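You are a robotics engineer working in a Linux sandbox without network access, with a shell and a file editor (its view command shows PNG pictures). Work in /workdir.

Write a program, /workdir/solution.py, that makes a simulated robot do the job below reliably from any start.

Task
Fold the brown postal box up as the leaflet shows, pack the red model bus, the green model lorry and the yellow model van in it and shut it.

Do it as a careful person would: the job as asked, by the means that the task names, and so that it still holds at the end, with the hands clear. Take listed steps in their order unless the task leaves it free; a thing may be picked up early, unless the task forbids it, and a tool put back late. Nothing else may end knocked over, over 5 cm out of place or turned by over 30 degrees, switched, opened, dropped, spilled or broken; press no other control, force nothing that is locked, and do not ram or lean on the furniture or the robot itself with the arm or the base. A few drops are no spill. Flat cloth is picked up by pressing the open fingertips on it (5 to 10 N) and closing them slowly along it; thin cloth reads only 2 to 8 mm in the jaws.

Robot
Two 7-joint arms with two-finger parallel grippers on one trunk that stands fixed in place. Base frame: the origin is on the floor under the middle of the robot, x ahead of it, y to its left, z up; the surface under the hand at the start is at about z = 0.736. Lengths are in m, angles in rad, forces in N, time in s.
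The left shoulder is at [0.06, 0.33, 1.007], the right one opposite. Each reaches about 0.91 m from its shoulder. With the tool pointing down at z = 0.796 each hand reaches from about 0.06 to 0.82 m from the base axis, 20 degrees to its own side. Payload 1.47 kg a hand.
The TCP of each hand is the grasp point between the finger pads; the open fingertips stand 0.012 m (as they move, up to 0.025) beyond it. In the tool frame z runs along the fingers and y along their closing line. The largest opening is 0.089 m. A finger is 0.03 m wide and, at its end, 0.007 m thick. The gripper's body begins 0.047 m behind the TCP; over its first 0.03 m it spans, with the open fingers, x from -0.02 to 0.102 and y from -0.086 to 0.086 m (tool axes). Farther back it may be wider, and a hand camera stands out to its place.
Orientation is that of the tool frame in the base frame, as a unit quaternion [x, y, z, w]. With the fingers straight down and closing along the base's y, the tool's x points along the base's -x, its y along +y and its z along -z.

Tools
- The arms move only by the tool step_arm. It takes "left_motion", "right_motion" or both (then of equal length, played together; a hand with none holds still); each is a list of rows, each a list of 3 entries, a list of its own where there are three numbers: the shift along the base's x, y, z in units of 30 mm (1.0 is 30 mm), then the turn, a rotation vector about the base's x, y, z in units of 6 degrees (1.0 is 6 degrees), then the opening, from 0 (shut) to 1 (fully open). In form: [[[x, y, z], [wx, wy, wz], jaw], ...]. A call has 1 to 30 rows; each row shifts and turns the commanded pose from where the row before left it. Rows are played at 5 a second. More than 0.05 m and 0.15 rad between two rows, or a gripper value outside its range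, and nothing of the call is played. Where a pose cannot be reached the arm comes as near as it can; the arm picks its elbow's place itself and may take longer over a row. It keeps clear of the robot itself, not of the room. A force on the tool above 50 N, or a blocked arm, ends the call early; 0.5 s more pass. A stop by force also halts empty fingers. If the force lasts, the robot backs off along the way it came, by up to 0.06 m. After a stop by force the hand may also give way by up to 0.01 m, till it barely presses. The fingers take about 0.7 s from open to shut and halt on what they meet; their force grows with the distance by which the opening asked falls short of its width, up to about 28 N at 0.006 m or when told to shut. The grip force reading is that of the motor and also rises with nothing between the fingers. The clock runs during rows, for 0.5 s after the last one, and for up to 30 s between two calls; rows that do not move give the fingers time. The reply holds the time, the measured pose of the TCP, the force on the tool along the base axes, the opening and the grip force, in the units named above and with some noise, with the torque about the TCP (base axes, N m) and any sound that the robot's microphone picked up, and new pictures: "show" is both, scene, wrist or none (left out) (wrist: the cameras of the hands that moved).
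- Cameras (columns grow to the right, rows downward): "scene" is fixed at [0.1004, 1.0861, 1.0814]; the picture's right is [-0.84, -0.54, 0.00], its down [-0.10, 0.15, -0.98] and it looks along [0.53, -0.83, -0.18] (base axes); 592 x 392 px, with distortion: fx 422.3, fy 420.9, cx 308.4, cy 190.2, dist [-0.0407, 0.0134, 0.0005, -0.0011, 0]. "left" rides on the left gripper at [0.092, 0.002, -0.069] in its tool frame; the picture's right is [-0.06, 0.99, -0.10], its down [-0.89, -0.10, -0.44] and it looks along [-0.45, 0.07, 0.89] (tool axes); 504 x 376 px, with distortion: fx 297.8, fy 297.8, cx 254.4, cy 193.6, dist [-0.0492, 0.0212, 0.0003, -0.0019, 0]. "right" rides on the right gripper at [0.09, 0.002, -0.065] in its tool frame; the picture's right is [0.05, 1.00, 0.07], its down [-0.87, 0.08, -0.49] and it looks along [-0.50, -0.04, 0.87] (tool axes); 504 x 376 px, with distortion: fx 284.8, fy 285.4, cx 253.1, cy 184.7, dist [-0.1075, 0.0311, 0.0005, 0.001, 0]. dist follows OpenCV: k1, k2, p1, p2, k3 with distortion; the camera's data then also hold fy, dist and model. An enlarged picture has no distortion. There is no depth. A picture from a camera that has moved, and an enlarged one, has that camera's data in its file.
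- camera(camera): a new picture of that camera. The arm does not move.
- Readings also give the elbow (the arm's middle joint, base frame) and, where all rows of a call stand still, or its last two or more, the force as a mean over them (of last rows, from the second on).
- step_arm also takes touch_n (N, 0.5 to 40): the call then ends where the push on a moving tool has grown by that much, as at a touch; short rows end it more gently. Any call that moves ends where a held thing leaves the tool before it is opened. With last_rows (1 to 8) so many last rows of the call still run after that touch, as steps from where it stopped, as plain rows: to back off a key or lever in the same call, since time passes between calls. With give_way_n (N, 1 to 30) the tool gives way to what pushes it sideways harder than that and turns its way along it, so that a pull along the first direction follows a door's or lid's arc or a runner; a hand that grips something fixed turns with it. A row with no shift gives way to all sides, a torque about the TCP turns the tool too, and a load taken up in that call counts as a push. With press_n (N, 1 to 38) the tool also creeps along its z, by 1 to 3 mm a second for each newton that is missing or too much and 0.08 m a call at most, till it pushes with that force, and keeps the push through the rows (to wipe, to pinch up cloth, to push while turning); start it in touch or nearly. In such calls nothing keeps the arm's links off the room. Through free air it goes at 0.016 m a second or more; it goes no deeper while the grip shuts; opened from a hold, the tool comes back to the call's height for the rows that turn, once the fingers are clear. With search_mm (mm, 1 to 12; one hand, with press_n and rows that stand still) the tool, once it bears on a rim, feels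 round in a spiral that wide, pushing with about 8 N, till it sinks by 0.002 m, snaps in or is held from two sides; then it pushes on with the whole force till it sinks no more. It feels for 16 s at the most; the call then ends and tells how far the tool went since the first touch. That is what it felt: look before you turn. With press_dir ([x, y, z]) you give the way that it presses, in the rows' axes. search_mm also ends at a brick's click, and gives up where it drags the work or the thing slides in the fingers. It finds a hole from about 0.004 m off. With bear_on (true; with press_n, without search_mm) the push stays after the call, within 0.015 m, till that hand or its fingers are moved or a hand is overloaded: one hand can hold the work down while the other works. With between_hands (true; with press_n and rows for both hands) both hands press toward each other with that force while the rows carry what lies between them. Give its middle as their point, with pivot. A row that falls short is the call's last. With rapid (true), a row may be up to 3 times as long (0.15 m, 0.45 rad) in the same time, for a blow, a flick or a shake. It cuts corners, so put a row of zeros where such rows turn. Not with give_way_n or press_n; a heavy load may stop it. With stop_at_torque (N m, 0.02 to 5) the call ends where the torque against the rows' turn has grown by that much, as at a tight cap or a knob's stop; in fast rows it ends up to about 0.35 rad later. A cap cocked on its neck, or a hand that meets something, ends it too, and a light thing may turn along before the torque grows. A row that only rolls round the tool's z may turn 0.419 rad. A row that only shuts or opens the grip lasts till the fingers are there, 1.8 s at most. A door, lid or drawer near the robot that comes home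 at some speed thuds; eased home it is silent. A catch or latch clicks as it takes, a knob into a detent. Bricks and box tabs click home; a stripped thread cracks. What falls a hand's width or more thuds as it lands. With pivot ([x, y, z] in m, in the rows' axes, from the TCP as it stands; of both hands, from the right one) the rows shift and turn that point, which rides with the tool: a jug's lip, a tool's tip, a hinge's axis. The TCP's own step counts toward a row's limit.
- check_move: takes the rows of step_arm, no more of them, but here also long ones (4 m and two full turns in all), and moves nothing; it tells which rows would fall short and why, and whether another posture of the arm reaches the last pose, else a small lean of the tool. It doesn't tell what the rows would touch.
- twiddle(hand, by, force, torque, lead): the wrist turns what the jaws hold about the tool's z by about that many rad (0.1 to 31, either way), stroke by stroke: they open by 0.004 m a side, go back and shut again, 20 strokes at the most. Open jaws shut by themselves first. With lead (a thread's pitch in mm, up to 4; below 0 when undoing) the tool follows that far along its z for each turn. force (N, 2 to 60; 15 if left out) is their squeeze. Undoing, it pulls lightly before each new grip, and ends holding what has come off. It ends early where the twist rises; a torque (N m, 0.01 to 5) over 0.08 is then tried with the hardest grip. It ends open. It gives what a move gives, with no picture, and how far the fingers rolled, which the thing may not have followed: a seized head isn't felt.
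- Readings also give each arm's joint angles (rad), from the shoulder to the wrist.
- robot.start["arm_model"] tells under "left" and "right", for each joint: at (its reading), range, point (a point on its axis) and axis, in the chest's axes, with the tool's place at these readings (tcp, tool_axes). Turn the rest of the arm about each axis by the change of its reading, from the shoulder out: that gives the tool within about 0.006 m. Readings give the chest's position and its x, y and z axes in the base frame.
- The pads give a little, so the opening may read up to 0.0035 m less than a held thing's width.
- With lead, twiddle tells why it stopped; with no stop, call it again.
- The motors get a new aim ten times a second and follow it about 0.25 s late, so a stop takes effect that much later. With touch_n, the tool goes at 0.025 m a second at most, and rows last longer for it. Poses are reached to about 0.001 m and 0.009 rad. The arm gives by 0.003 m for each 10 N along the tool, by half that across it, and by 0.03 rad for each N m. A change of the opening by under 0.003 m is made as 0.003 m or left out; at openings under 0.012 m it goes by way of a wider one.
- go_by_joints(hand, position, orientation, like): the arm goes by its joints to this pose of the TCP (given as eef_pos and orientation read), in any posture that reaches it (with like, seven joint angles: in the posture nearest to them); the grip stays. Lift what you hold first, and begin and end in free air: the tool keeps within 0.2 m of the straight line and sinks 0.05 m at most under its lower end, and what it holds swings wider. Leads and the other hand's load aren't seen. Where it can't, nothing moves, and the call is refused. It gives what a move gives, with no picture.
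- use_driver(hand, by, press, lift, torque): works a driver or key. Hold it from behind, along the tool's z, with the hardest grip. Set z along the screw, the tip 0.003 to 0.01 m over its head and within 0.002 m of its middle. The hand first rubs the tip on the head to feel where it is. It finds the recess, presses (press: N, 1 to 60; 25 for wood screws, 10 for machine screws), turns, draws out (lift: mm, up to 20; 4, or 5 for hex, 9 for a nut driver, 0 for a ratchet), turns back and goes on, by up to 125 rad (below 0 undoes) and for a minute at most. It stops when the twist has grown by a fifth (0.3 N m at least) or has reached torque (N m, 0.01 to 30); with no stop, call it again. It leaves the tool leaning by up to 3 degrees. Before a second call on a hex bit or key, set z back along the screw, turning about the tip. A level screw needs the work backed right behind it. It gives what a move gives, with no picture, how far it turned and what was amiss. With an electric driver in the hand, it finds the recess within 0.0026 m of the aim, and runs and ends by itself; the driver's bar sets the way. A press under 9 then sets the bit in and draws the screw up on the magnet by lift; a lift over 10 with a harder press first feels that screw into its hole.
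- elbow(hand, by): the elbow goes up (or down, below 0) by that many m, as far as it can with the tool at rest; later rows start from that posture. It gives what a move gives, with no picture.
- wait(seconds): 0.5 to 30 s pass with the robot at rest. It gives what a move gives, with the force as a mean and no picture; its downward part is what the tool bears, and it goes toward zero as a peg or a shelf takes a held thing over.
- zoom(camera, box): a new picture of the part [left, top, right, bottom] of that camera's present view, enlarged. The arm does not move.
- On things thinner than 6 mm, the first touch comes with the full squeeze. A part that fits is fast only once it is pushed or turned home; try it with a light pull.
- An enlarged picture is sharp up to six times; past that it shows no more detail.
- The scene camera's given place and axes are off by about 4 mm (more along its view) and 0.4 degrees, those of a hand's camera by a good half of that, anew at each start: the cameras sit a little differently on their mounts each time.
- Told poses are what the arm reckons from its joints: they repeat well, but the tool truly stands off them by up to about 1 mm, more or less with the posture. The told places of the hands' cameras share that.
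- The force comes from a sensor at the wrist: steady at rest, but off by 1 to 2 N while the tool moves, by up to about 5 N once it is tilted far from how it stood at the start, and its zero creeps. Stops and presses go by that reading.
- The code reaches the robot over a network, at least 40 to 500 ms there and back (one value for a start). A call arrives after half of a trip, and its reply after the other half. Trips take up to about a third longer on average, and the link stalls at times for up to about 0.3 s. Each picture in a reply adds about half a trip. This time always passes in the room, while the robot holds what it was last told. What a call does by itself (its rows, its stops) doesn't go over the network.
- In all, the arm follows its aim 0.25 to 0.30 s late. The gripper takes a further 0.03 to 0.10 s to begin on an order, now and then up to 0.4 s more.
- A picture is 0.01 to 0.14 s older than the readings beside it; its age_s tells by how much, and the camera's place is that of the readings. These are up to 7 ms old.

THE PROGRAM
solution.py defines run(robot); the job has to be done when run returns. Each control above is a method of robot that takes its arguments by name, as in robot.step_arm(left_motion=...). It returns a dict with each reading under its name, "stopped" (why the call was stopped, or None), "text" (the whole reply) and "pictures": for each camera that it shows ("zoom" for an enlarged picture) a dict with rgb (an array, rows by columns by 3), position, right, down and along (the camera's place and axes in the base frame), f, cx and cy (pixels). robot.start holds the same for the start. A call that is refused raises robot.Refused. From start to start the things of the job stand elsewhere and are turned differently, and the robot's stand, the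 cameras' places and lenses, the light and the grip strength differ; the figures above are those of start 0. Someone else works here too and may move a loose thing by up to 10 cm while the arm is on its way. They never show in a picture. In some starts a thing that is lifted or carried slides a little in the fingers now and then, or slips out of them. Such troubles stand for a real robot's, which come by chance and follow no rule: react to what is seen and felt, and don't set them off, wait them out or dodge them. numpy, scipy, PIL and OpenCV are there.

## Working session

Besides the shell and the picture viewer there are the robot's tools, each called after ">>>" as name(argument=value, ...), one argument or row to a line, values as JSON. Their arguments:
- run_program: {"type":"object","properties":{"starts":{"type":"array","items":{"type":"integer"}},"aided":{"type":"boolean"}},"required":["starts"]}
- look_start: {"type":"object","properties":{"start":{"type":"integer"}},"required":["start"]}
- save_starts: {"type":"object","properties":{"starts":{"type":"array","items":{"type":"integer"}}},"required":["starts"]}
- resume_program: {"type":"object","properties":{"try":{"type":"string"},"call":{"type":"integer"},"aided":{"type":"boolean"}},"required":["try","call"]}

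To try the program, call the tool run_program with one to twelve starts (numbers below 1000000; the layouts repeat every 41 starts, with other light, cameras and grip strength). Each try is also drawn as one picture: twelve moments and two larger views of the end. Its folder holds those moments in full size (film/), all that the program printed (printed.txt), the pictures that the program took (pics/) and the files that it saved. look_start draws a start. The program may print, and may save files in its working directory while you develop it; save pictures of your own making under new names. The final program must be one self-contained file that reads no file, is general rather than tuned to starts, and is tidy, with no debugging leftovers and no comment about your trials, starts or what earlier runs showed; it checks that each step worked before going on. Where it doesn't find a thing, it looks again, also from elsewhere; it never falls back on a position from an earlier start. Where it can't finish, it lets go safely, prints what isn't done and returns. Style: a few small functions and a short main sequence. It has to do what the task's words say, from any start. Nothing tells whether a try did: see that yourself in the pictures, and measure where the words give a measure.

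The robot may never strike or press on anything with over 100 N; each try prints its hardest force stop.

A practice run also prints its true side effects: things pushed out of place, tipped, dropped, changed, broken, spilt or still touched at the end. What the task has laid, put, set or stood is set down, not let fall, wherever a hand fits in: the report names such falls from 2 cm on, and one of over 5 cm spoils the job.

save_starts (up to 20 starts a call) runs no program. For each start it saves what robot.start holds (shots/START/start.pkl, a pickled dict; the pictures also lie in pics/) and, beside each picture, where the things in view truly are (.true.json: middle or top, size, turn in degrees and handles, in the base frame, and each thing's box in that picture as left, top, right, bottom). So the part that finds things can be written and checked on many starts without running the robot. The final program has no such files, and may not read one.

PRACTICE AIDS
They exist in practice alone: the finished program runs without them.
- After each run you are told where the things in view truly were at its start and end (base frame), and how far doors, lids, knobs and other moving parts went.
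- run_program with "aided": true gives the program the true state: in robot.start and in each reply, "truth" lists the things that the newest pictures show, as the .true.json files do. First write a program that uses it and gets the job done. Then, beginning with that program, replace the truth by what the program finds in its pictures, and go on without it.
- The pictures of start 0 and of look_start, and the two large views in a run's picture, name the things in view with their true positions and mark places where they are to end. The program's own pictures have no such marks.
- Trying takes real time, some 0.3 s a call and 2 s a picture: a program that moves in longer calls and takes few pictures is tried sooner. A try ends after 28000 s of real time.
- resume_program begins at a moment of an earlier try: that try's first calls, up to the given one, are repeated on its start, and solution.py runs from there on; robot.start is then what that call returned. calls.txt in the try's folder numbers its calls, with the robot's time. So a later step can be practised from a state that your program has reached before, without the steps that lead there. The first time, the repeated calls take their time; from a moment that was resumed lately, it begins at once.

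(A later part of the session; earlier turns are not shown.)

>>> run_program(
  starts=[11,13,16,21,22,23,24,25,26,27,29,30],
  aided=true,
)

```text
start 11: the program ran to its end; ended at 888 s after 392 calls; force stops 0; side effects: none; picture: runs/047_start11/film.png
truly, at the start (base frame, m): brown postal box middle [0.576, 0.028, 0.745], turned 46.0 degrees; red model bus middle [0.455, -0.193, 0.763], turned -149.0 degrees; brown postal box inside top [0.575, 0.029, 0.747], turned 46.0 degrees; green model lorry middle [0.478, -0.249, 0.763], turned 77.0 degrees; yellow model van middle [0.518, -0.272, 0.764], turned 74.0 degrees; model board middle [0.486, -0.247, 0.748], turned 24.0 degrees; brown postal box left lid wing middle [0.367, 0.088, 0.745], turned to 0.0 degrees (shut 90.0, open 0.0); brown postal box left back ear middle [0.429, 0.014, 0.745], turned to 0.0 degrees (shut 90.0, open 0.0); brown postal box lid middle [0.44, 0.159, 0.745], turned to 0.0 degrees (shut 90.0, open 0.0); brown postal box back wall middle [0.506, 0.095, 0.745], turned to -0.0 degrees (shut 90.0, open 0.0); brown postal box left side middle [0.498, -0.053, 0.745], turned to -0.0 degrees (shut 90.0, open 0.0); brown postal box lid flap middle [0.377, 0.22, 0.745], turned to 0.0 degrees (shut 90.0, open 0.0); brown postal box left front ear middle [0.569, -0.12, 0.745], turned to -0.0 degrees (shut 90.0, open 0.0); brown postal box right lid wing middle [0.508, 0.234, 0.745], turned to 0.0 degrees (shut 90.0, open 0.0); brown postal box right back ear middle [0.584, 0.176, 0.745], turned to 0.0 degrees (shut 90.0, open 0.0); brown postal box right side middle [0.654, 0.109, 0.745], turned to -0.0 degrees (shut 90.0, open 0.0)
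truly, at the end (base frame, m): brown postal box right lid wing middle [0.368, 0.027, 0.778], turned to 99.9 degrees (shut 90.0, open 0.0); brown postal box left lid wing middle [0.368, 0.186, 0.778], turned to 97.3 degrees (shut 90.0, open 0.0); brown postal box right side middle [0.364, 0.019, 0.771], turned to 89.5 degrees (shut 90.0, open 0.0); brown postal box left side middle [0.364, 0.193, 0.771], turned to 89.5 degrees (shut 90.0, open 0.0); brown postal box lid middle [0.371, 0.106, 0.797], turned to 92.1 degrees (shut 90.0, open 0.0); brown postal box back wall middle [0.436, 0.106, 0.771], turned to 87.5 degrees (shut 90.0, open 0.0); brown postal box wall top middle [0.295, 0.106, 0.797], turned to 86.8 degrees (shut 90.0, open 0.0); brown postal box lid flap middle [0.303, 0.106, 0.776], turned to 87.5 degrees (shut 90.0, open 0.0); brown postal box inner wall middle [0.299, 0.106, 0.772], turned to 92.4 degrees (shut 90.0, open 0.0); brown postal box front wall middle [0.292, 0.106, 0.771], turned to 89.4 degrees (shut 90.0, open 0.0); model board middle [0.486, -0.248, 0.748], turned 24.0 degrees; small yellow t-shirt middle [0.621, 0.544, 0.773], its own corners (two of the hem, then the upper outer ends) [[0.566, 0.53, 0.745], [0.581, 0.592, 0.745], [0.607, 0.64, 0.745], [0.665, 0.524, 0.745]], the middle of its top edge [0.611, 0.595, 0.776], 21% lying open
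truly, parts that move: brown postal box left lid wing turns from 90 (shut) to 0 (open) degrees: 0 at the start, 0 to 166.2 on the way, 97.3 at the end; brown postal box left back ear turns from 90 (shut) to 0 (open) degrees: 0 at the start, -34.5 to 160 on the way, 89.4 at the end; brown postal box lid turns from 90 (shut) to 0 (open) degrees: 0 at the start, 0 to 92.1 on the way, 92.1 at the end; brown postal box back wall turns from 90 (shut) to 0 (open) degrees: -0 at the start, -0.2 to 90.5 on the way, 87.5 at the end; brown postal box left side turns from 90 (shut) to 0 (open) degrees: -0 at the start, -0 to 148.4 on the way, 89.5 at the end; brown postal box lid flap turns from 90 (shut) to 0 (open) degrees: 0 at the start, 0 to 137.9 on the way, 87.5 at the end; brown postal box left front ear turns from 90 (shut) to 0 (open) degrees: -0 at the start, -34.5 to 161.9 on the way, 89.6 at the end; brown postal box right lid wing turns from 90 (shut) to 0 (open) degrees: 0 at the start, 0 to 170.2 on the way, 99.9 at the end

start 13: the program ran to its end; ended at 880 s after 410 calls; force stops 0; side effects: none; picture: runs/047_start13/film.png
truly, at the start (base frame, m): brown postal box middle [0.5, 0.122, 0.749], turned 13.0 degrees; red model bus middle [0.466, -0.129, 0.769], turned -52.0 degrees; brown postal box inside top [0.5, 0.123, 0.751], turned 13.0 degrees; green model lorry middle [0.408, -0.156, 0.767], turned 138.0 degrees; yellow model van middle [0.396, -0.229, 0.768], turned 121.0 degrees; model board middle [0.42, -0.184, 0.752], turned -43.0 degrees; brown postal box left back ear middle [0.369, 0.19, 0.749], turned to 0.0 degrees (shut 90.0, open 0.0); brown postal box back wall middle [0.478, 0.216, 0.749], turned to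 -0.0 degrees (shut 90.0, open 0.0); brown postal box left side middle [0.391, 0.096, 0.749], turned to -0.0 degrees (shut 90.0, open 0.0); brown postal box left lid wing middle [0.357, 0.285, 0.749], turned to 0.0 degrees (shut 90.0, open 0.0); brown postal box lid middle [0.457, 0.306, 0.749], turned to 0.0 degrees (shut 90.0, open 0.0); brown postal box right back ear middle [0.587, 0.242, 0.749], turned to 0.0 degrees (shut 90.0, open 0.0); brown postal box left front ear middle [0.414, 0.001, 0.749], turned to -0.0 degrees (shut 90.0, open 0.0); brown postal box front wall middle [0.523, 0.027, 0.749], turned to -0.0 degrees (shut 90.0, open 0.0); brown postal box right side middle [0.609, 0.148, 0.749], turned to -0.0 degrees (shut 90.0, open 0.0); brown postal box right lid wing middle [0.554, 0.332, 0.749], turned to 0.0 degrees (shut 90.0, open 0.0)
truly, at the end (base frame, m): brown postal box left lid wing middle [0.373, 0.193, 0.782], turned to 98.5 degrees (shut 90.0, open 0.0); brown postal box right lid wing middle [0.374, 0.034, 0.782], turned to 96.1 degrees (shut 90.0, open 0.0); brown postal box left side middle [0.369, 0.2, 0.775], turned to 89.5 degrees (shut 90.0, open 0.0); brown postal box right side middle [0.37, 0.027, 0.775], turned to 89.5 degrees (shut 90.0, open 0.0); brown postal box lid middle [0.377, 0.114, 0.801], turned to 91.9 degrees (shut 90.0, open 0.0); brown postal box back wall middle [0.442, 0.114, 0.775], turned to 87.5 degrees (shut 90.0, open 0.0); brown postal box wall top middle [0.301, 0.113, 0.801], turned to 85.6 degrees (shut 90.0, open 0.0); brown postal box lid flap middle [0.31, 0.113, 0.781], turned to 87.7 degrees (shut 90.0, open 0.0); brown postal box inner wall middle [0.305, 0.113, 0.776], turned to 93.6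 degrees (shut 90.0, open 0.0); brown postal box front wall middle [0.298, 0.113, 0.775], turned to 89.4 degrees (shut 90.0, open 0.0); model board middle [0.42, -0.184, 0.752], turned -43.0 degrees; small yellow t-shirt middle [0.497, 0.604, 0.778], its own corners (two of the hem, then the upper outer ends) [[0.443, 0.586, 0.749], [0.454, 0.649, 0.749], [0.475, 0.699, 0.749], [0.542, 0.587, 0.749]], the middle of its top edge [0.483, 0.655, 0.781], 21% lying open
truly, parts that move: brown postal box left back ear turns from 90 (shut) to 0 (open) degrees: 0 at the start, -28.1 to 159.8 on the way, 89.4 at the end; brown postal box back wall turns from 90 (shut) to 0 (open) degrees: -0 at the start, -0 to 90.5 on the way, 87.5 at the end; brown postal box left side turns from 90 (shut) to 0 (open) degrees: -0 at the start, -0 to 146.9 on the way, 89.5 at the end; brown postal box left lid wing turns from 90 (shut) to 0 (open) degrees: 0 at the start, 0 to 168.4 on the way, 98.5 at the end; brown postal box lid turns from 90 (shut) to 0 (open) degrees: 0 at the start, -0.6 to 91.9 on the way, 91.9 at the end; brown postal box right back ear turns from 90 (shut) to 0 (open) degrees: 0 at the start, -37.6 to 162.1 on the way, 89.4 at the end; brown postal box left front ear turns from 90 (shut) to 0 (open) degrees: -0 at the start, -28.2 to 159.4 on the way, 89.6 at the end; brown postal box front wall turns from 90 (shut) to 0 (open) degrees: -0 at the start, -0 to 90.6 on the way, 89.4 at the end

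start 16: the program ran to its end; ended at 759 s after 342 calls; force stops 0; side effects: none; picture: runs/047_start16/film.png
truly, at the start (base frame, m): brown postal box middle [0.466, 0.165, 0.75], turned -75.0 degrees; red model bus middle [0.493, -0.156, 0.769], turned -4.0 degrees; brown postal box inside top [0.468, 0.165, 0.752], turned -75.0 degrees; green model lorry middle [0.506, -0.108, 0.77], turned -27.0 degrees; yellow model van middle [0.486, -0.034, 0.769], turned -24.0 degrees; brown postal box left side middle [0.437, 0.273, 0.75], turned to -0.0 degrees (shut 90.0, open 0.0); brown postal box left front ear middle [0.343, 0.248, 0.75], turned to -0.0 degrees (shut 90.0, open 0.0); brown postal box front wall middle [0.372, 0.14, 0.75], turned to -0.0 degrees (shut 90.0, open 0.0); brown postal box wall top middle [0.344, 0.133, 0.75], turned to -0.0 degrees (shut 90.0, open 0.0); brown postal box inner wall middle [0.317, 0.125, 0.75], turned to -0.0 degrees (shut 90.0, open 0.0); brown postal box left back ear middle [0.531, 0.298, 0.75], turned to 0.0 degrees (shut 90.0, open 0.0); brown postal box back wall middle [0.56, 0.19, 0.75], turned to -0.0 degrees (shut 90.0, open 0.0); brown postal box right side middle [0.495, 0.057, 0.75], turned to -0.0 degrees (shut 90.0, open 0.0); brown postal box right front ear middle [0.401, 0.032, 0.75], turned to -0.0 degrees (shut 90.0, open 0.0); model board middle [0.497, -0.102, 0.753], turned 177.0 degrees; brown postal box right back ear middle [0.588, 0.082, 0.75], turned to 0.0 degrees (shut 90.0, open 0.0)
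truly, at the end (base frame, m): brown postal box middle [0.432, 0.156, 0.75], turned -90.0 degrees; red model bus middle [0.435, 0.198, 0.763], turned 180.0 degrees; brown postal box inside top [0.434, 0.156, 0.752], turned -90.0 degrees; green model lorry middle [0.418, -0.049, 0.78], turned 113.0 degrees; yellow model van middle [0.429, 0.113, 0.762], turned -180.0 degrees; model board middle [0.497, -0.102, 0.753], turned 177.0 degrees; brown postal box right lid wing middle [0.595, 0.075, 0.831], turned to 95.7 degrees (shut 90.0, open 0.0); brown postal box right side middle [0.432, 0.069, 0.776], turned to 88.9 degrees (shut 90.0, open 0.0); brown postal box right back ear middle [0.503, 0.097, 0.776], turned to 83.8 degrees (shut 90.0, open 0.0); brown postal box left side middle [0.433, 0.243, 0.776], turned to 89.1 degrees (shut 90.0, open 0.0); brown postal box wall top middle [0.364, 0.157, 0.801], turned to 85.7 degrees (shut 90.0, open 0.0); brown postal box lid middle [0.603, 0.155, 0.813], turned to -0.7 degrees (shut 90.0, open 0.0); brown postal box back wall middle [0.525, 0.156, 0.764], turned to 32.8 degrees (shut 90.0, open 0.0); brown postal box lid flap middle [0.659, 0.155, 0.87], turned to 57.3 degrees (shut 90.0, open 0.0); brown postal box inner wall middle [0.367, 0.156, 0.777], turned to 93.4 degrees (shut 90.0, open 0.0); brown postal box front wall middle [0.36, 0.157, 0.776], turned to 89.4 degrees (shut 90.0, open 0.0)
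truly, parts that move: brown postal box left side turns from 90 (shut) to 0 (open) degrees: -0 at the start, -0 to 146.9 on the way, 89.1 at the end; brown postal box left front ear turns from 90 (shut) to 0 (open) degrees: -0 at the start, -28 to 158.4 on the way, 89.6 at the end; brown postal box front wall turns from 90 (shut) to 0 (open) degrees: -0 at the start, -0 to 90.6 on the way, 89.4 at the end; brown postal box wall top turns from 90 (shut) to 0 (open) degrees: -0 at the start, -1.8 to 87 on the way, 85.7 at the end; brown postal box inner wall turns from 90 (shut) to 0 (open) degrees: -0 at the start, -0 to 145 on the way, 93.4 at the end; brown postal box left back ear turns from 90 (shut) to 0 (open) degrees: 0 at the start, -28 to 162.6 on the way, 84 at the end; brown postal box back wall turns from 90 (shut) to 0 (open) degrees: -0 at the start, -0.1 to 83 on the way, 32.8 at the end; brown postal box right side turns from 90 (shut) to 0 (open) degrees: -0 at the start, -0 to 151.3 on the way, 88.9 at the end

start 21: the program ran to its end; ended at 851 s after 389 calls; force stops 0; side effects: none; picture: runs/047_start21/film.png
truly, at the start (base frame, m): brown postal box middle [0.402, 0.159, 0.751], turned -75.0 degrees; red model bus middle [0.423, -0.084, 0.768], turned -173.0 degrees; brown postal box inside top [0.404, 0.159, 0.752], turned -75.0 degrees; green model lorry middle [0.415, -0.141, 0.769], turned 160.0 degrees; yellow model van middle [0.374, -0.218, 0.769], turned -127.0 degrees; model board middle [0.407, -0.157, 0.753], turned -7.0 degrees; brown postal box back wall middle [0.496, 0.184, 0.751], turned to -0.0 degrees (shut 90.0, open 0.0); brown postal box left side middle [0.374, 0.267, 0.751], turned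 to -0.0 degrees (shut 90.0, open 0.0); brown postal box left back ear middle [0.467, 0.292, 0.751], turned to 0.0 degrees (shut 90.0, open 0.0); brown postal box front wall middle [0.308, 0.134, 0.751], turned to -0.0 degrees (shut 90.0, open 0.0); brown postal box right side middle [0.431, 0.051, 0.751], turned to -0.0 degrees (shut 90.0, open 0.0); brown postal box right back ear middle [0.524, 0.075, 0.751], turned to 0.0 degrees (shut 90.0, open 0.0); brown postal box wall top middle [0.28, 0.127, 0.751], turned to -0.0 degrees (shut 90.0, open 0.0); brown postal box left front ear middle [0.28, 0.242, 0.751], turned to -0.0 degrees (shut 90.0, open 0.0); brown postal box lid middle [0.585, 0.207, 0.751], turned to 0.0 degrees (shut 90.0, open 0.0); light tent light switch middle [0.426, -0.409, 0.851], turned to -10.0 degrees (shut -10.0, open 10.0)
truly, at the end (base frame, m): brown postal box middle [0.368, 0.117, 0.751], turned -90.0 degrees; brown postal box left lid wing middle [0.372, 0.196, 0.782], turned to 98.3 degrees (shut 90.0, open 0.0); brown postal box right lid wing middle [0.372, 0.037, 0.782], turned to 96.4 degrees (shut 90.0, open 0.0); brown postal box left side middle [0.368, 0.203, 0.776], turned to 89.5 degrees (shut 90.0, open 0.0); brown postal box right side middle [0.368, 0.03, 0.776], turned to 89.5 degrees (shut 90.0, open 0.0); brown postal box lid middle [0.375, 0.117, 0.801], turned to 92.7 degrees (shut 90.0, open 0.0); brown postal box back wall middle [0.44, 0.117, 0.776], turned to 87.6 degrees (shut 90.0, open 0.0); brown postal box wall top middle [0.299, 0.117, 0.802], turned to 86.2 degrees (shut 90.0, open 0.0); brown postal box right front ear middle [0.299, 0.059, 0.776], turned to 89.6 degrees (shut 90.0, open 0.0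); brown postal box lid flap middle [0.308, 0.117, 0.78], turned to 87.1 degrees (shut 90.0, open 0.0); brown postal box inner wall middle [0.303, 0.117, 0.777], turned to 93.0 degrees (shut 90.0, open 0.0); brown postal box front wall middle [0.296, 0.117, 0.776], turned to 89.4 degrees (shut 90.0, open 0.0); model board middle [0.407, -0.157, 0.753], turned -7.0 degrees; light tent light switch middle [0.426, -0.409, 0.851], turned to -10.0 degrees (shut -10.0, open 10.0)
truly, parts that move: brown postal box back wall turns from 90 (shut) to 0 (open) degrees: -0 at the start, -0.6 to 90.5 on the way, 87.6 at the end; brown postal box left side turns from 90 (shut) to 0 (open) degrees: -0 at the start, -0 to 146.9 on the way, 89.5 at the end; brown postal box left back ear turns from 90 (shut) to 0 (open) degrees: 0 at the start, -28 to 159.5 on the way, 89.4 at the end; brown postal box front wall turns from 90 (shut) to 0 (open) degrees: -0 at the start, -0 to 90.6 on the way, 89.4 at the end; brown postal box right side turns from 90 (shut) to 0 (open) degrees: -0 at the start, -0 to 151.9 on the way, 89.5 at the end; brown postal box right back ear turns from 90 (shut) to 0 (open) degrees: 0 at the start, -48.6 to 158.2 on the way, 89.4 at the end; brown postal box wall top turns from 90 (shut) to 0 (open) degrees: -0 at the start, -1.8 to 87.5 on the way, 86.2 at the end; brown postal box left front ear turns from 90 (shut) to 0 (open) degrees: -0 at the start, -28.1 to 159.9 on the way, 89.6 at the end

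start 22: the program ran to its end; ended at 854 s after 388 calls; force stops 0; side effects: none; picture: runs/047_start22/film.png
truly, at the start (base frame, m): brown postal box middle [0.403, 0.198, 0.75], turned 9.0 degrees; red model bus middle [0.39, -0.12, 0.769], turned 138.0 degrees; brown postal box inside top [0.403, 0.199, 0.752], turned 9.0 degrees; green model lorry middle [0.453, -0.111, 0.769], turned -79.0 degrees; yellow model van middle [0.365, -0.166, 0.77], turned 111.0 degrees; model board middle [0.404, -0.14, 0.754], turned -44.0 degrees; brown postal box inner wall middle [0.428, 0.045, 0.75], turned to -0.0 degrees (shut 90.0, open 0.0); brown postal box wall top middle [0.424, 0.073, 0.75], turned to -0.0 degrees (shut 90.0, open 0.0); brown postal box back wall middle [0.387, 0.294, 0.75], turned to -0.0 degrees (shut 90.0, open 0.0); brown postal box right side middle [0.514, 0.216, 0.75], turned to -0.0 degrees (shut 90.0, open 0.0); brown postal box front wall middle [0.419, 0.102, 0.75], turned to -0.0 degrees (shut 90.0, open 0.0); brown postal box left side middle [0.292, 0.179, 0.75], turned to -0.0 degrees (shut 90.0, open 0.0); brown postal box right back ear middle [0.498, 0.312, 0.75], turned to 0.0 degrees (shut 90.0, open 0.0); brown postal box right front ear middle [0.529, 0.12, 0.75], turned to -0.0 degrees (shut 90.0, open 0.0); brown postal box left front ear middle [0.308, 0.083, 0.75], turned to -0.0 degrees (shut 90.0, open 0.0); brown postal box left back ear middle [0.277, 0.275, 0.75], turned to 0.0 degrees (shut 90.0, open 0.0)
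truly, at the end (base frame, m): brown postal box right lid wing middle [0.37, 0.042, 0.784], turned to 99.7 degrees (shut 90.0, open 0.0); brown postal box left lid wing middle [0.368, 0.201, 0.784], turned to 97.7 degrees (shut 90.0, open 0.0); brown postal box right side middle [0.366, 0.034, 0.776], turned to 89.4 degrees (shut 90.0, open 0.0); brown postal box lid middle [0.372, 0.121, 0.803], turned to 91.4 degrees (shut 90.0, open 0.0); brown postal box left side middle [0.364, 0.208, 0.776], turned to 89.4 degrees (shut 90.0, open 0.0); brown postal box back wall middle [0.438, 0.122, 0.776], turned to 87.5 degrees (shut 90.0, open 0.0); brown postal box wall top middle [0.296, 0.12, 0.802], turned to 85.4 degrees (shut 90.0, open 0.0); brown postal box lid flap middle [0.305, 0.12, 0.783], turned to 88.2 degrees (shut 90.0, open 0.0); brown postal box inner wall middle [0.3, 0.12, 0.777], turned to 93.8 degrees (shut 90.0, open 0.0); brown postal box front wall middle [0.293, 0.12, 0.776], turned to 89.5 degrees (shut 90.0, open 0.0); model board middle [0.404, -0.14, 0.754], turned -44.0 degrees
truly, parts that move: brown postal box inner wall turns from 90 (shut) to 0 (open) degrees: -0 at the start, -0 to 145.1 on the way, 93.8 at the end; brown postal box wall top turns from 90 (shut) to 0 (open) degrees: -0 at the start, -1.9 to 87.1 on the way, 85.4 at the end; brown postal box back wall turns from 90 (shut) to 0 (open) degrees: -0 at the start, -0.9 to 90.5 on the way, 87.5 at the end; brown postal box right side turns from 90 (shut) to 0 (open) degrees: -0 at the start, -0 to 151.9 on the way, 89.4 at the end; brown postal box front wall turns from 90 (shut) to 0 (open) degrees: -0 at the start, -0 to 90.6 on the way, 89.5 at the end; brown postal box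 left side turns from 90 (shut) to 0 (open) degrees: -0 at the start, -0 to 148.9 on the way, 89.4 at the end; brown postal box right back ear turns from 90 (shut) to 0 (open) degrees: 0 at the start, -48.3 to 159.7 on the way, 89.4 at the end; brown postal box right front ear turns from 90 (shut) to 0 (open) degrees: -0 at the start, -48.3 to 158.4 on the way, 89.6 at the end

start 23: the program ran to its end; ended at 794 s after 345 calls; force stops 0; side effects: none; picture: runs/047_start23/film.png
truly, at the start (base frame, m): brown postal box middle [0.481, 0.114, 0.747], turned -127.0 degrees; red model bus middle [0.428, -0.263, 0.766], turned 105.0 degrees; brown postal box inside top [0.482, 0.113, 0.748], turned -127.0 degrees; green model lorry middle [0.347, -0.279, 0.764], turned -50.0 degrees; yellow model van middle [0.468, -0.201, 0.766], turned 65.0 degrees; model board middle [0.423, -0.249, 0.75], turned 121.0 degrees; brown postal box back wall middle [0.558, 0.055, 0.747], turned to -0.0 degrees (shut 90.0, open 0.0); brown postal box left side middle [0.549, 0.203, 0.747], turned to -0.0 degrees (shut 90.0, open 0.0); brown postal box front wall middle [0.404, 0.173, 0.747], turned to -0.0 degrees (shut 90.0, open 0.0); brown postal box right side middle [0.413, 0.025, 0.747], turned to -0.0 degrees (shut 90.0, open 0.0); brown postal box left back ear middle [0.626, 0.144, 0.747], turned to 0.0 degrees (shut 90.0, open 0.0); brown postal box wall top middle [0.381, 0.19, 0.747], turned to -0.0 degrees (shut 90.0, open 0.0); brown postal box left front ear middle [0.471, 0.262, 0.747], turned to -0.0 degrees (shut 90.0, open 0.0); brown postal box right back ear middle [0.49, -0.034, 0.747], turned to 0.0 degrees (shut 90.0, open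 0.0); brown postal box inner wall middle [0.358, 0.208, 0.747], turned to -0.0 degrees (shut 90.0, open 0.0); brown postal box lid middle [0.631, -0.001, 0.747], turned to 0.0 degrees (shut 90.0, open 0.0)
truly, at the end (base frame, m): brown postal box left lid wing middle [0.362, 0.165, 0.779], turned to 96.9 degrees (shut 90.0, open 0.0); brown postal box right lid wing middle [0.362, 0.006, 0.779], turned to 97.2 degrees (shut 90.0, open 0.0); brown postal box left side middle [0.358, 0.172, 0.772], turned to 89.7 degrees (shut 90.0, open 0.0); brown postal box right side middle [0.358, -0.001, 0.772], turned to 89.5 degrees (shut 90.0, open 0.0); brown postal box lid middle [0.365, 0.085, 0.798], turned to 92.3 degrees (shut 90.0, open 0.0); brown postal box back wall middle [0.431, 0.085, 0.772], turned to 87.5 degrees (shut 90.0, open 0.0); brown postal box wall top middle [0.289, 0.085, 0.798], turned to 86.0 degrees (shut 90.0, open 0.0); brown postal box lid flap middle [0.298, 0.085, 0.777], turned to 87.4 degrees (shut 90.0, open 0.0); brown postal box inner wall middle [0.293, 0.085, 0.773], turned to 93.2 degrees (shut 90.0, open 0.0); brown postal box front wall middle [0.286, 0.085, 0.772], turned to 89.4 degrees (shut 90.0, open 0.0); model board middle [0.423, -0.249, 0.75], turned 122.0 degrees
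truly, parts that move: brown postal box back wall turns from 90 (shut) to 0 (open) degrees: -0 at the start, -0.7 to 90.5 on the way, 87.5 at the end; brown postal box left side turns from 90 (shut) to 0 (open) degrees: -0 at the start, -0 to 150.7 on the way, 89.7 at the end; brown postal box front wall turns from 90 (shut) to 0 (open) degrees: -0 at the start, -0 to 90.6 on the way, 89.4 at the end; brown postal box right side turns from 90 (shut) to 0 (open) degrees: -0 at the start, -0 to 148.2 on the way, 89.5 at the end; brown postal box left back ear turns from 90 (shut) to 0 (open) degrees: 0 at the start, -43.7 to 160.6 on the way, 89.4 at the end; brown postal box wall top turns from 90 (shut) to 0 (open) degrees: -0 at the start, -1.8 to 87.3 on the way, 86 at the end; brown postal box left front ear turns from 90 (shut) to 0 (open) degrees: -0 at the start, -43.8 to 160.1 on the way, 89.6 at the end; brown postal box right back ear turns from 90 (shut) to 0 (open) degrees: 0 at the start, -33.8 to 158.7 on the way, 89.4 at the end

start 24: the program ran to its end; ended at 776 s after 338 calls; force stops 0; side effects: none; picture: runs/047_start24/film.png
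truly, at the start (base frame, m): brown postal box middle [0.572, 0.155, 0.735], turned -87.0 degrees; red model bus middle [0.422, -0.133, 0.753], turned -94.0 degrees; brown postal box inside top [0.574, 0.155, 0.737], turned -87.0 degrees; green model lorry middle [0.473, -0.162, 0.753], turned 81.0 degrees; yellow model van middle [0.54, -0.132, 0.754], turned -126.0 degrees; model board middle [0.489, -0.154, 0.738], turned 90.0 degrees; brown postal box inner wall middle [0.418, 0.146, 0.735], turned to -0.0 degrees (shut 90.0, open 0.0); brown postal box wall top middle [0.446, 0.148, 0.735], turned to -0.0 degrees (shut 90.0, open 0.0); brown postal box left front ear middle [0.468, 0.261, 0.735], turned to -0.0 degrees (shut 90.0, open 0.0); brown postal box right front ear middle [0.481, 0.037, 0.735], turned to -0.0 degrees (shut 90.0, open 0.0); brown postal box front wall middle [0.475, 0.149, 0.735], turned to -0.0 degrees (shut 90.0, open 0.0); brown postal box left side middle [0.566, 0.267, 0.735], turned to -0.0 degrees (shut 90.0, open 0.0); brown postal box right side middle [0.578, 0.043, 0.735], turned to -0.0 degrees (shut 90.0, open 0.0); brown postal box left back ear middle [0.662, 0.272, 0.735], turned to 0.0 degrees (shut 90.0, open 0.0); brown postal box right back ear middle [0.675, 0.048, 0.735], turned to 0.0 degrees (shut 90.0, open 0.0); brown postal box back wall middle [0.669, 0.16, 0.735], turned to -0.0 degrees (shut 90.0, open 0.0)
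truly, at the end (base frame, m): brown postal box right lid wing middle [0.374, 0.036, 0.768], turned to 99.2 degrees (shut 90.0, open 0.0); brown postal box left lid wing middle [0.372, 0.195, 0.768], turned to 95.7 degrees (shut 90.0, open 0.0); brown postal box right side middle [0.37, 0.028, 0.761], turned to 89.4 degrees (shut 90.0, open 0.0); brown postal box left side middle [0.369, 0.202, 0.761], turned to 89.5 degrees (shut 90.0, open 0.0); brown postal box lid middle [0.377, 0.115, 0.787], turned to 91.6 degrees (shut 90.0, open 0.0); brown postal box back wall middle [0.442, 0.116, 0.761], turned to 87.5 degrees (shut 90.0, open 0.0); brown postal box wall top middle [0.301, 0.114, 0.786], turned to 85.8 degrees (shut 90.0, open 0.0); brown postal box lid flap middle [0.309, 0.114, 0.767], turned to 88.0 degrees (shut 90.0, open 0.0); brown postal box inner wall middle [0.305, 0.114, 0.761], turned to 93.4 degrees (shut 90.0, open 0.0); brown postal box front wall middle [0.298, 0.114, 0.761], turned to 89.4 degrees (shut 90.0, open 0.0); model board middle [0.488, -0.153, 0.738], turned 90.0 degrees
truly, parts that move: brown postal box inner wall turns from 90 (shut) to 0 (open) degrees: -0 at the start, -0 to 139.8 on the way, 93.4 at the end; brown postal box wall top turns from 90 (shut) to 0 (open) degrees: -0 at the start, -0.7 to 87.1 on the way, 85.8 at the end; brown postal box left front ear turns from 90 (shut) to 0 (open) degrees: -0 at the start, -34.5 to 159.6 on the way, 89.6 at the end; brown postal box right front ear turns from 90 (shut) to 0 (open) degrees: -0 at the start, -31.8 to 159.2 on the way, 89.6 at the end; brown postal box front wall turns from 90 (shut) to 0 (open) degrees: -0 at the start, -0 to 90.6 on the way, 89.4 at the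 end; brown postal box left side turns from 90 (shut) to 0 (open) degrees: -0 at the start, -0 to 148.4 on the way, 89.5 at the end; brown postal box right side turns from 90 (shut) to 0 (open) degrees: -0 at the start, -0 to 147.8 on the way, 89.4 at the end; brown postal box left back ear turns from 90 (shut) to 0 (open) degrees: 0 at the start, -34.4 to 159.4 on the way, 89.4 at the end

start 25: the program ran to its end; ended at 905 s after 359 calls; force stops 0; side effects: none; picture: runs/047_start25/film.png
truly, at the start (base frame, m): brown postal box middle [0.473, 0.108, 0.745], turned -86.0 degrees; red model bus middle [0.425, -0.256, 0.762], turned -88.0 degrees; brown postal box inside top [0.475, 0.108, 0.747], turned -86.0 degrees; green model lorry middle [0.426, -0.19, 0.763], turned 180.0 degrees; yellow model van middle [0.444, -0.317, 0.763], turned -180.0 degrees; model board middle [0.432, -0.26, 0.748], turned 0.0 degrees; light tent light switch middle [0.519, -0.538, 0.846], turned to -10.0 degrees (shut -10.0, open 10.0); brown postal box left side middle [0.465, 0.22, 0.745], turned to -0.0 degrees (shut 90.0, open 0.0); brown postal box front wall middle [0.376, 0.101, 0.745], turned to -0.0 degrees (shut 90.0, open 0.0); brown postal box left front ear middle [0.368, 0.213, 0.745], turned to -0.0 degrees (shut 90.0, open 0.0); brown postal box wall top middle [0.347, 0.099, 0.745], turned to -0.0 degrees (shut 90.0, open 0.0); brown postal box inner wall middle [0.319, 0.097, 0.745], turned to -0.0 degrees (shut 90.0, open 0.0); brown postal box back wall middle [0.57, 0.115, 0.745], turned to -0.0 degrees (shut 90.0, open 0.0); brown postal box left back ear middle [0.562, 0.227, 0.745], turned to 0.0 degrees (shut 90.0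, open 0.0); brown postal box right side middle [0.481, -0.004, 0.745], turned to -0.0 degrees (shut 90.0, open 0.0); brown postal box right front ear middle [0.384, -0.011, 0.745], turned to -0.0 degrees (shut 90.0, open 0.0)
truly, at the end (base frame, m): brown postal box left lid wing middle [0.367, 0.188, 0.778], turned to 98.5 degrees (shut 90.0, open 0.0); brown postal box right lid wing middle [0.366, 0.028, 0.778], turned to 96.1 degrees (shut 90.0, open 0.0); brown postal box left side middle [0.363, 0.195, 0.771], turned to 89.5 degrees (shut 90.0, open 0.0); brown postal box right side middle [0.362, 0.022, 0.771], turned to 89.5 degrees (shut 90.0, open 0.0); brown postal box lid middle [0.37, 0.108, 0.797], turned to 92.0 degrees (shut 90.0, open 0.0); brown postal box back wall middle [0.435, 0.108, 0.771], turned to 87.5 degrees (shut 90.0, open 0.0); brown postal box wall top middle [0.294, 0.109, 0.796], turned to 86.0 degrees (shut 90.0, open 0.0); brown postal box lid flap middle [0.302, 0.109, 0.776], turned to 87.6 degrees (shut 90.0, open 0.0); brown postal box inner wall middle [0.298, 0.109, 0.771], turned to 93.2 degrees (shut 90.0, open 0.0); brown postal box front wall middle [0.291, 0.109, 0.771], turned to 89.4 degrees (shut 90.0, open 0.0); model board middle [0.433, -0.26, 0.748], turned 0.0 degrees; small yellow t-shirt middle [0.569, 0.539, 0.773], its own corners (two of the hem, then the upper outer ends) [[0.516, 0.519, 0.745], [0.525, 0.582, 0.745], [0.545, 0.633, 0.745], [0.615, 0.524, 0.745]], the middle of its top edge [0.554, 0.589, 0.777], 21% lying open
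truly, parts that move: light tent light switch turns from -10 (shut) to 10 (open) degrees: -10 at the start, -10 to -10 on the way, -10 at the end; brown postal box left side turns from 90 (shut) to 0 (open) degrees: -0 at the start, -0 to 149.1 on the way, 89.5 at the end; brown postal box front wall turns from 90 (shut) to 0 (open) degrees: -0 at the start, -0 to 90.6 on the way, 89.4 at the end; brown postal box left front ear turns from 90 (shut) to 0 (open) degrees: -0 at the start, -37.4 to 159.8 on the way, 89.6 at the end; brown postal box wall top turns from 90 (shut) to 0 (open) degrees: -0 at the start, -0.4 to 87.2 on the way, 86 at the end; brown postal box inner wall turns from 90 (shut) to 0 (open) degrees: -0 at the start, -0.9 to 143.3 on the way, 93.2 at the end; brown postal box back wall turns from 90 (shut) to 0 (open) degrees: -0 at the start, -0.1 to 90.5 on the way, 87.5 at the end; brown postal box left back ear turns from 90 (shut) to 0 (open) degrees: 0 at the start, -37.3 to 160.3 on the way, 89.4 at the end

start 26: the program ran to its end; ended at 775 s after 356 calls; force stops 0; side effects: none; picture: runs/047_start26/film.png
truly, at the start (base frame, m): brown postal box middle [0.467, 0.098, 0.747], turned 22.0 degrees; red model bus middle [0.386, -0.175, 0.765], turned -114.0 degrees; brown postal box inside top [0.466, 0.1, 0.748], turned 22.0 degrees; green model lorry middle [0.469, -0.214, 0.765], turned 125.0 degrees; yellow model van middle [0.34, -0.154, 0.764], turned -130.0 degrees; brown postal box left back ear middle [0.327, 0.145, 0.747], turned to 0.0 degrees (shut 90.0, open 0.0); brown postal box left side middle [0.363, 0.056, 0.747], turned to -0.0 degrees (shut 90.0, open 0.0); brown postal box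 back wall middle [0.43, 0.188, 0.747], turned to -0.0 degrees (shut 90.0, open 0.0); model board middle [0.408, -0.183, 0.75], turned 55.0 degrees; brown postal box left lid wing middle [0.3, 0.238, 0.747], turned to 0.0 degrees (shut 90.0, open 0.0); brown postal box lid middle [0.395, 0.273, 0.747], turned to 0.0 degrees (shut 90.0, open 0.0); brown postal box left front ear middle [0.401, -0.035, 0.747], turned to -0.0 degrees (shut 90.0, open 0.0); brown postal box front wall middle [0.504, 0.008, 0.747], turned to -0.0 degrees (shut 90.0, open 0.0); brown postal box right back ear middle [0.534, 0.231, 0.747], turned to 0.0 degrees (shut 90.0, open 0.0); brown postal box right side middle [0.571, 0.141, 0.747], turned to -0.0 degrees (shut 90.0, open 0.0); brown postal box wall top middle [0.515, -0.018, 0.747], turned to -0.0 degrees (shut 90.0, open 0.0)
truly, at the end (base frame, m): brown postal box right lid wing middle [0.36, 0.004, 0.78], turned to 98.2 degrees (shut 90.0, open 0.0); brown postal box left lid wing middle [0.36, 0.162, 0.78], turned to 98.0 degrees (shut 90.0, open 0.0); brown postal box right side middle [0.356, -0.004, 0.773], turned to 89.5 degrees (shut 90.0, open 0.0); brown postal box left side middle [0.356, 0.17, 0.773], turned to 89.5 degrees (shut 90.0, open 0.0); brown postal box lid middle [0.363, 0.083, 0.799], turned to 91.8 degrees (shut 90.0, open 0.0); brown postal box back wall middle [0.429, 0.083, 0.773], turned to 87.5 degrees (shut 90.0, open 0.0); brown postal box wall top middle [0.288, 0.083, 0.798], turned to 86.4 degrees (shut 90.0, open 0.0); brown postal box lid flap middle [0.296, 0.083, 0.779], turned to 87.8 degrees (shut 90.0, open 0.0); brown postal box inner wall middle [0.292, 0.083, 0.773], turned to 92.8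 degrees (shut 90.0, open 0.0); brown postal box front wall middle [0.284, 0.083, 0.773], turned to 89.4 degrees (shut 90.0, open 0.0); model board middle [0.408, -0.183, 0.75], turned 55.0 degrees
truly, parts that move: brown postal box left back ear turns from 90 (shut) to 0 (open) degrees: 0 at the start, -40.9 to 159.7 on the way, 89.4 at the end; brown postal box left side turns from 90 (shut) to 0 (open) degrees: -0 at the start, -0 to 150 on the way, 89.5 at the end; brown postal box back wall turns from 90 (shut) to 0 (open) degrees: -0 at the start, -0.7 to 90.5 on the way, 87.5 at the end; brown postal box left lid wing turns from 90 (shut) to 0 (open) degrees: 0 at the start, 0 to 167.7 on the way, 98 at the end; brown postal box lid turns from 90 (shut) to 0 (open) degrees: 0 at the start, -0.7 to 91.8 on the way, 91.8 at the end; brown postal box left front ear turns from 90 (shut) to 0 (open) degrees: -0 at the start, -40.9 to 159.5 on the way, 89.6 at the end; brown postal box front wall turns from 90 (shut) to 0 (open) degrees: -0 at the start, -0 to 90.6 on the way, 89.4 at the end; brown postal box right back ear turns from 90 (shut) to 0 (open) degrees: 0 at the start, -43.6 to 160.3 on the way, 89.4 at the end

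start 27: the program ran to its end; ended at 776 s after 343 calls; force stops 0; side effects: none; picture: runs/047_start27/film.png
truly, at the start (base frame, m): brown postal box middle [0.502, 0.291, 0.748], turned -126.0 degrees; red model bus middle [0.316, -0.098, 0.765], turned -93.0 degrees; brown postal box inside top [0.504, 0.29, 0.749], turned -126.0 degrees; green model lorry middle [0.383, -0.073, 0.766], turned 119.0 degrees; yellow model van middle [0.438, -0.108, 0.765], turned -99.0 degrees; model board middle [0.386, -0.09, 0.75], turned 90.0 degrees; brown postal box right front ear middle [0.358, 0.257, 0.748], turned to -0.0 degrees (shut 90.0, open 0.0); brown postal box right side middle [0.436, 0.2, 0.748], turned to -0.0 degrees (shut 90.0, open 0.0); brown postal box front wall middle [0.424, 0.348, 0.748], turned to -0.0 degrees (shut 90.0, open 0.0); brown postal box wall top middle [0.4, 0.365, 0.748], turned to -0.0 degrees (shut 90.0, open 0.0); brown postal box inner wall middle [0.377, 0.381, 0.748], turned to -0.0 degrees (shut 90.0, open 0.0); brown postal box right back ear middle [0.515, 0.143, 0.748], turned to 0.0 degrees (shut 90.0, open 0.0); brown postal box back wall middle [0.581, 0.233, 0.748], turned to -0.0 degrees (shut 90.0, open 0.0); brown postal box left front ear middle [0.489, 0.438, 0.748], turned to -0.0 degrees (shut 90.0, open 0.0); brown postal box left side middle [0.568, 0.381, 0.748], turned to -0.0 degrees (shut 90.0, open 0.0); brown postal box right lid wing middle [0.599, 0.096, 0.748], turned to 0.0 degrees (shut 90.0, open 0.0)
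truly, at the end (base frame, m): brown postal box right lid wing middle [0.411, 0.052, 0.781], turned to 100.3 degrees (shut 90.0, open 0.0); brown postal box left lid wing middle [0.41, 0.21, 0.781], turned to 96.8 degrees (shut 90.0, open 0.0); brown postal box right side middle [0.407, 0.044, 0.773], turned to 89.4 degrees (shut 90.0, open 0.0); brown postal box left side middle [0.406, 0.217, 0.773], turned to 89.4 degrees (shut 90.0, open 0.0); brown postal box lid middle [0.414, 0.131, 0.8], turned to 91.5 degrees (shut 90.0, open 0.0); brown postal box back wall middle [0.479, 0.131, 0.773], turned to 87.5 degrees (shut 90.0, open 0.0); brown postal box wall top middle [0.338, 0.13, 0.799], turned to 85.5 degrees (shut 90.0, open 0.0); brown postal box lid flap middle [0.346, 0.13, 0.78], turned to 88.1 degrees (shut 90.0, open 0.0); brown postal box inner wall middle [0.342, 0.13, 0.774], turned to 93.7 degrees (shut 90.0, open 0.0); model board middle [0.386, -0.09, 0.75], turned 90.0 degrees; brown postal box front wall middle [0.335, 0.13, 0.773], turned to 89.5 degrees (shut 90.0, open 0.0)
truly, parts that move: brown postal box right front ear turns from 90 (shut) to 0 (open) degrees: -0 at the start, -37.8 to 159.5 on the way, 89.6 at the end; brown postal box right side turns from 90 (shut) to 0 (open) degrees: -0 at the start, -0 to 149.2 on the way, 89.4 at the end; brown postal box front wall turns from 90 (shut) to 0 (open) degrees: -0 at the start, -0.1 to 90.6 on the way, 89.5 at the end; brown postal box wall top turns from 90 (shut) to 0 (open) degrees: -0 at the start, -0.7 to 86.8 on the way, 85.5 at the end; brown postal box inner wall turns from 90 (shut) to 0 (open) degrees: -0 at the start, -0 to 141.7 on the way, 93.7 at the end; brown postal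 box right back ear turns from 90 (shut) to 0 (open) degrees: 0 at the start, -37.7 to 159.7 on the way, 89.4 at the end; brown postal box back wall turns from 90 (shut) to 0 (open) degrees: -0 at the start, -0.9 to 90.5 on the way, 87.5 at the end; brown postal box left front ear turns from 90 (shut) to 0 (open) degrees: -0 at the start, -27.9 to 159.6 on the way, 89.6 at the end

start 29: the program ran to its end; ended at 28 s after 16 calls; force stops 1, the hardest at 50 N; side effects: none; picture: runs/047_start29/film.png
truly, at the start (base frame, m): brown postal box middle [0.437, 0.216, 0.733], turned -89.0 degrees; red model bus middle [0.379, -0.11, 0.752], turned -100.0 degrees; brown postal box inside top [0.439, 0.216, 0.734], turned -89.0 degrees; green model lorry middle [0.45, -0.128, 0.752], turned 63.0 degrees; yellow model van middle [0.333, -0.073, 0.752], turned -106.0 degrees; brown postal box left side middle [0.435, 0.328, 0.733], turned to -0.0 degrees (shut 90.0, open 0.0); brown postal box back wall middle [0.534, 0.218, 0.733], turned to -0.0 degrees (shut 90.0, open 0.0); brown postal box left back ear middle [0.532, 0.33, 0.733], turned to 0.0 degrees (shut 90.0, open 0.0); model board middle [0.38, -0.091, 0.736], turned -119.0 degrees; brown postal box front wall middle [0.34, 0.214, 0.733], turned to -0.0 degrees (shut 90.0, open 0.0); brown postal box left front ear middle [0.337, 0.326, 0.733], turned to -0.0 degrees (shut 90.0, open 0.0); brown postal box wall top middle [0.311, 0.214, 0.733], turned to -0.0 degrees (shut 90.0, open 0.0); brown postal box right side middle [0.439, 0.104, 0.733], turned to -0.0 degrees (shut 90.0, open 0.0); brown postal box lid middle [0.626, 0.219, 0.733], turned to 0.0 degrees (shut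 90.0, open 0.0); brown postal box right back ear middle [0.536, 0.106, 0.733], turned to 0.0 degrees (shut 90.0, open 0.0); brown postal box inner wall middle [0.282, 0.213, 0.733], turned to -0.0 degrees (shut 90.0, open 0.0)
truly, at the end (base frame, m): brown postal box middle [0.437, 0.216, 0.733], turned -89.0 degrees; red model bus middle [0.379, -0.11, 0.752], turned -100.0 degrees; brown postal box inside top [0.439, 0.216, 0.734], turned -89.0 degrees; green model lorry middle [0.45, -0.128, 0.752], turned 63.0 degrees; yellow model van middle [0.333, -0.073, 0.752], turned -106.0 degrees; brown postal box front wall middle [0.34, 0.214, 0.733], turned to -0.0 degrees (shut 90.0, open 0.0); brown postal box back wall middle [0.534, 0.218, 0.733], turned to -0.0 degrees (shut 90.0, open 0.0); brown postal box left side middle [0.435, 0.328, 0.733], turned to -0.0 degrees (shut 90.0, open 0.0); brown postal box right side middle [0.439, 0.104, 0.733], turned to -0.0 degrees (shut 90.0, open 0.0); brown postal box wall top middle [0.311, 0.214, 0.733], turned to -0.0 degrees (shut 90.0, open 0.0); light tent light switch middle [0.46, -0.338, 0.835], turned to -10.0 degrees (shut -10.0, open 10.0); brown postal box left front ear middle [0.337, 0.326, 0.733], turned to -0.0 degrees (shut 90.0, open 0.0); brown postal box right front ear middle [0.341, 0.102, 0.733], turned to -0.0 degrees (shut 90.0, open 0.0); brown postal box left back ear middle [0.532, 0.33, 0.733], turned to 0.0 degrees (shut 90.0, open 0.0); brown postal box right back ear middle [0.536, 0.106, 0.733], turned to 0.0 degrees (shut 90.0, open 0.0); brown postal box inner wall middle [0.282, 0.213, 0.733], turned to -0.0 degrees (shut 90.0, open 0.0)
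truly, parts that move: brown postal box left side turns from 90 (shut) to 0 (open) degrees: -0 at the start, -0 to -0 on the way, -0 at the end; brown postal box back wall turns from 90 (shut) to 0 (open) degrees: -0 at the start, -0 to -0 on the way, -0 at the end; brown postal box left back ear turns from 90 (shut) to 0 (open) degrees: 0 at the start, 0 to 0 on the way, 0 at the end; brown postal box front wall turns from 90 (shut) to 0 (open) degrees: -0 at the start, -0 to -0 on the way, -0 at the end; brown postal box left front ear turns from 90 (shut) to 0 (open) degrees: -0 at the start, -0 to -0 on the way, -0 at the end; brown postal box wall top turns from 90 (shut) to 0 (open) degrees: -0 at the start, -0 to -0 on the way, -0 at the end; brown postal box right side turns from 90 (shut) to 0 (open) degrees: -0 at the start, -0 to -0 on the way, -0 at the end; brown postal box lid turns from 90 (shut) to 0 (open) degrees: 0 at the start, 0 to 0 on the way, 0 at the end

start 30: the program ran to its end; ended at 895 s after 334 calls; force stops 0; side effects: none; picture: runs/047_start30/film.png
truly, at the start (base frame, m): brown postal box middle [0.459, 0.19, 0.747], turned -122.0 degrees; red model bus middle [0.4, -0.073, 0.765], turned -143.0 degrees; brown postal box inside top [0.461, 0.189, 0.748], turned -122.0 degrees; green model lorry middle [0.381, -0.13, 0.764], turned -178.0 degrees; yellow model van middle [0.383, -0.185, 0.765], turned -17.0 degrees; model board middle [0.404, -0.121, 0.749], turned 2.0 degrees; light tent light switch middle [0.473, -0.378, 0.849], turned to -10.0 degrees (shut -10.0, open 10.0); brown postal box right back ear middle [0.483, 0.043, 0.747], turned to 0.0 degrees (shut 90.0, open 0.0); brown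 postal box right lid wing middle [0.57, 0.002, 0.747], turned to 0.0 degrees (shut 90.0, open 0.0); brown postal box front wall middle [0.376, 0.241, 0.747], turned to -0.0 degrees (shut 90.0, open 0.0); brown postal box wall top middle [0.352, 0.256, 0.747], turned to -0.0 degrees (shut 90.0, open 0.0); brown postal box inner wall middle [0.328, 0.271, 0.747], turned to -0.0 degrees (shut 90.0, open 0.0); brown postal box right side middle [0.4, 0.094, 0.747], turned to -0.0 degrees (shut 90.0, open 0.0); brown postal box left front ear middle [0.435, 0.336, 0.747], turned to -0.0 degrees (shut 90.0, open 0.0); brown postal box right front ear middle [0.317, 0.145, 0.747], turned to -0.0 degrees (shut 90.0, open 0.0); brown postal box left side middle [0.518, 0.285, 0.747], turned to -0.0 degrees (shut 90.0, open 0.0)
truly, at the end (base frame, m): brown postal box right lid wing middle [0.379, 0.051, 0.779], turned to 97.0 degrees (shut 90.0, open 0.0); brown postal box left lid wing middle [0.377, 0.21, 0.779], turned to 98.1 degrees (shut 90.0, open 0.0); brown postal box right side middle [0.375, 0.044, 0.772], turned to 89.5 degrees (shut 90.0, open 0.0); brown postal box left side middle [0.373, 0.217, 0.772], turned to 89.5 degrees (shut 90.0, open 0.0); brown postal box lid middle [0.381, 0.13, 0.798], turned to 92.4 degrees (shut 90.0, open 0.0); brown postal box back wall middle [0.447, 0.131, 0.772], turned to 87.6 degrees (shut 90.0, open 0.0); brown postal box wall top middle [0.306, 0.13, 0.798], turned to 85.7 degrees (shut 90.0, open 0.0); brown postal box lid flap middle [0.314, 0.13, 0.777], turned to 87.3 degrees (shut 90.0, open 0.0); brown postal box inner wall middle [0.309, 0.13, 0.773], turned to 93.5 degrees (shut 90.0, open 0.0); brown postal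 box front wall middle [0.302, 0.13, 0.772], turned to 89.4 degrees (shut 90.0, open 0.0); model board middle [0.404, -0.121, 0.749], turned 2.0 degrees; light tent light switch middle [0.473, -0.378, 0.849], turned to -10.0 degrees (shut -10.0, open 10.0)
truly, parts that move: light tent light switch turns from -10 (shut) to 10 (open) degrees: -10 at the start, -10 to -10 on the way, -10 at the end; brown postal box right back ear turns from 90 (shut) to 0 (open) degrees: 0 at the start, -45.2 to 159.2 on the way, 89.4 at the end; brown postal box right lid wing turns from 90 (shut) to 0 (open) degrees: 0 at the start, 0 to 164.7 on the way, 97 at the end; brown postal box front wall turns from 90 (shut) to 0 (open) degrees: -0 at the start, -0 to 90.6 on the way, 89.4 at the end; brown postal box wall top turns from 90 (shut) to 0 (open) degrees: -0 at the start, -1.8 to 86.9 on the way, 85.7 at the end; brown postal box inner wall turns from 90 (shut) to 0 (open) degrees: -0 at the start, -0 to 144.6 on the way, 93.5 at the end; brown postal box right side turns from 90 (shut) to 0 (open) degrees: -0 at the start, -0 to 151.1 on the way, 89.5 at the end; brown postal box left front ear turns from 90 (shut) to 0 (open) degrees: -0 at the start, -30.6 to 161.7 on the way, 89.6 at the end
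```

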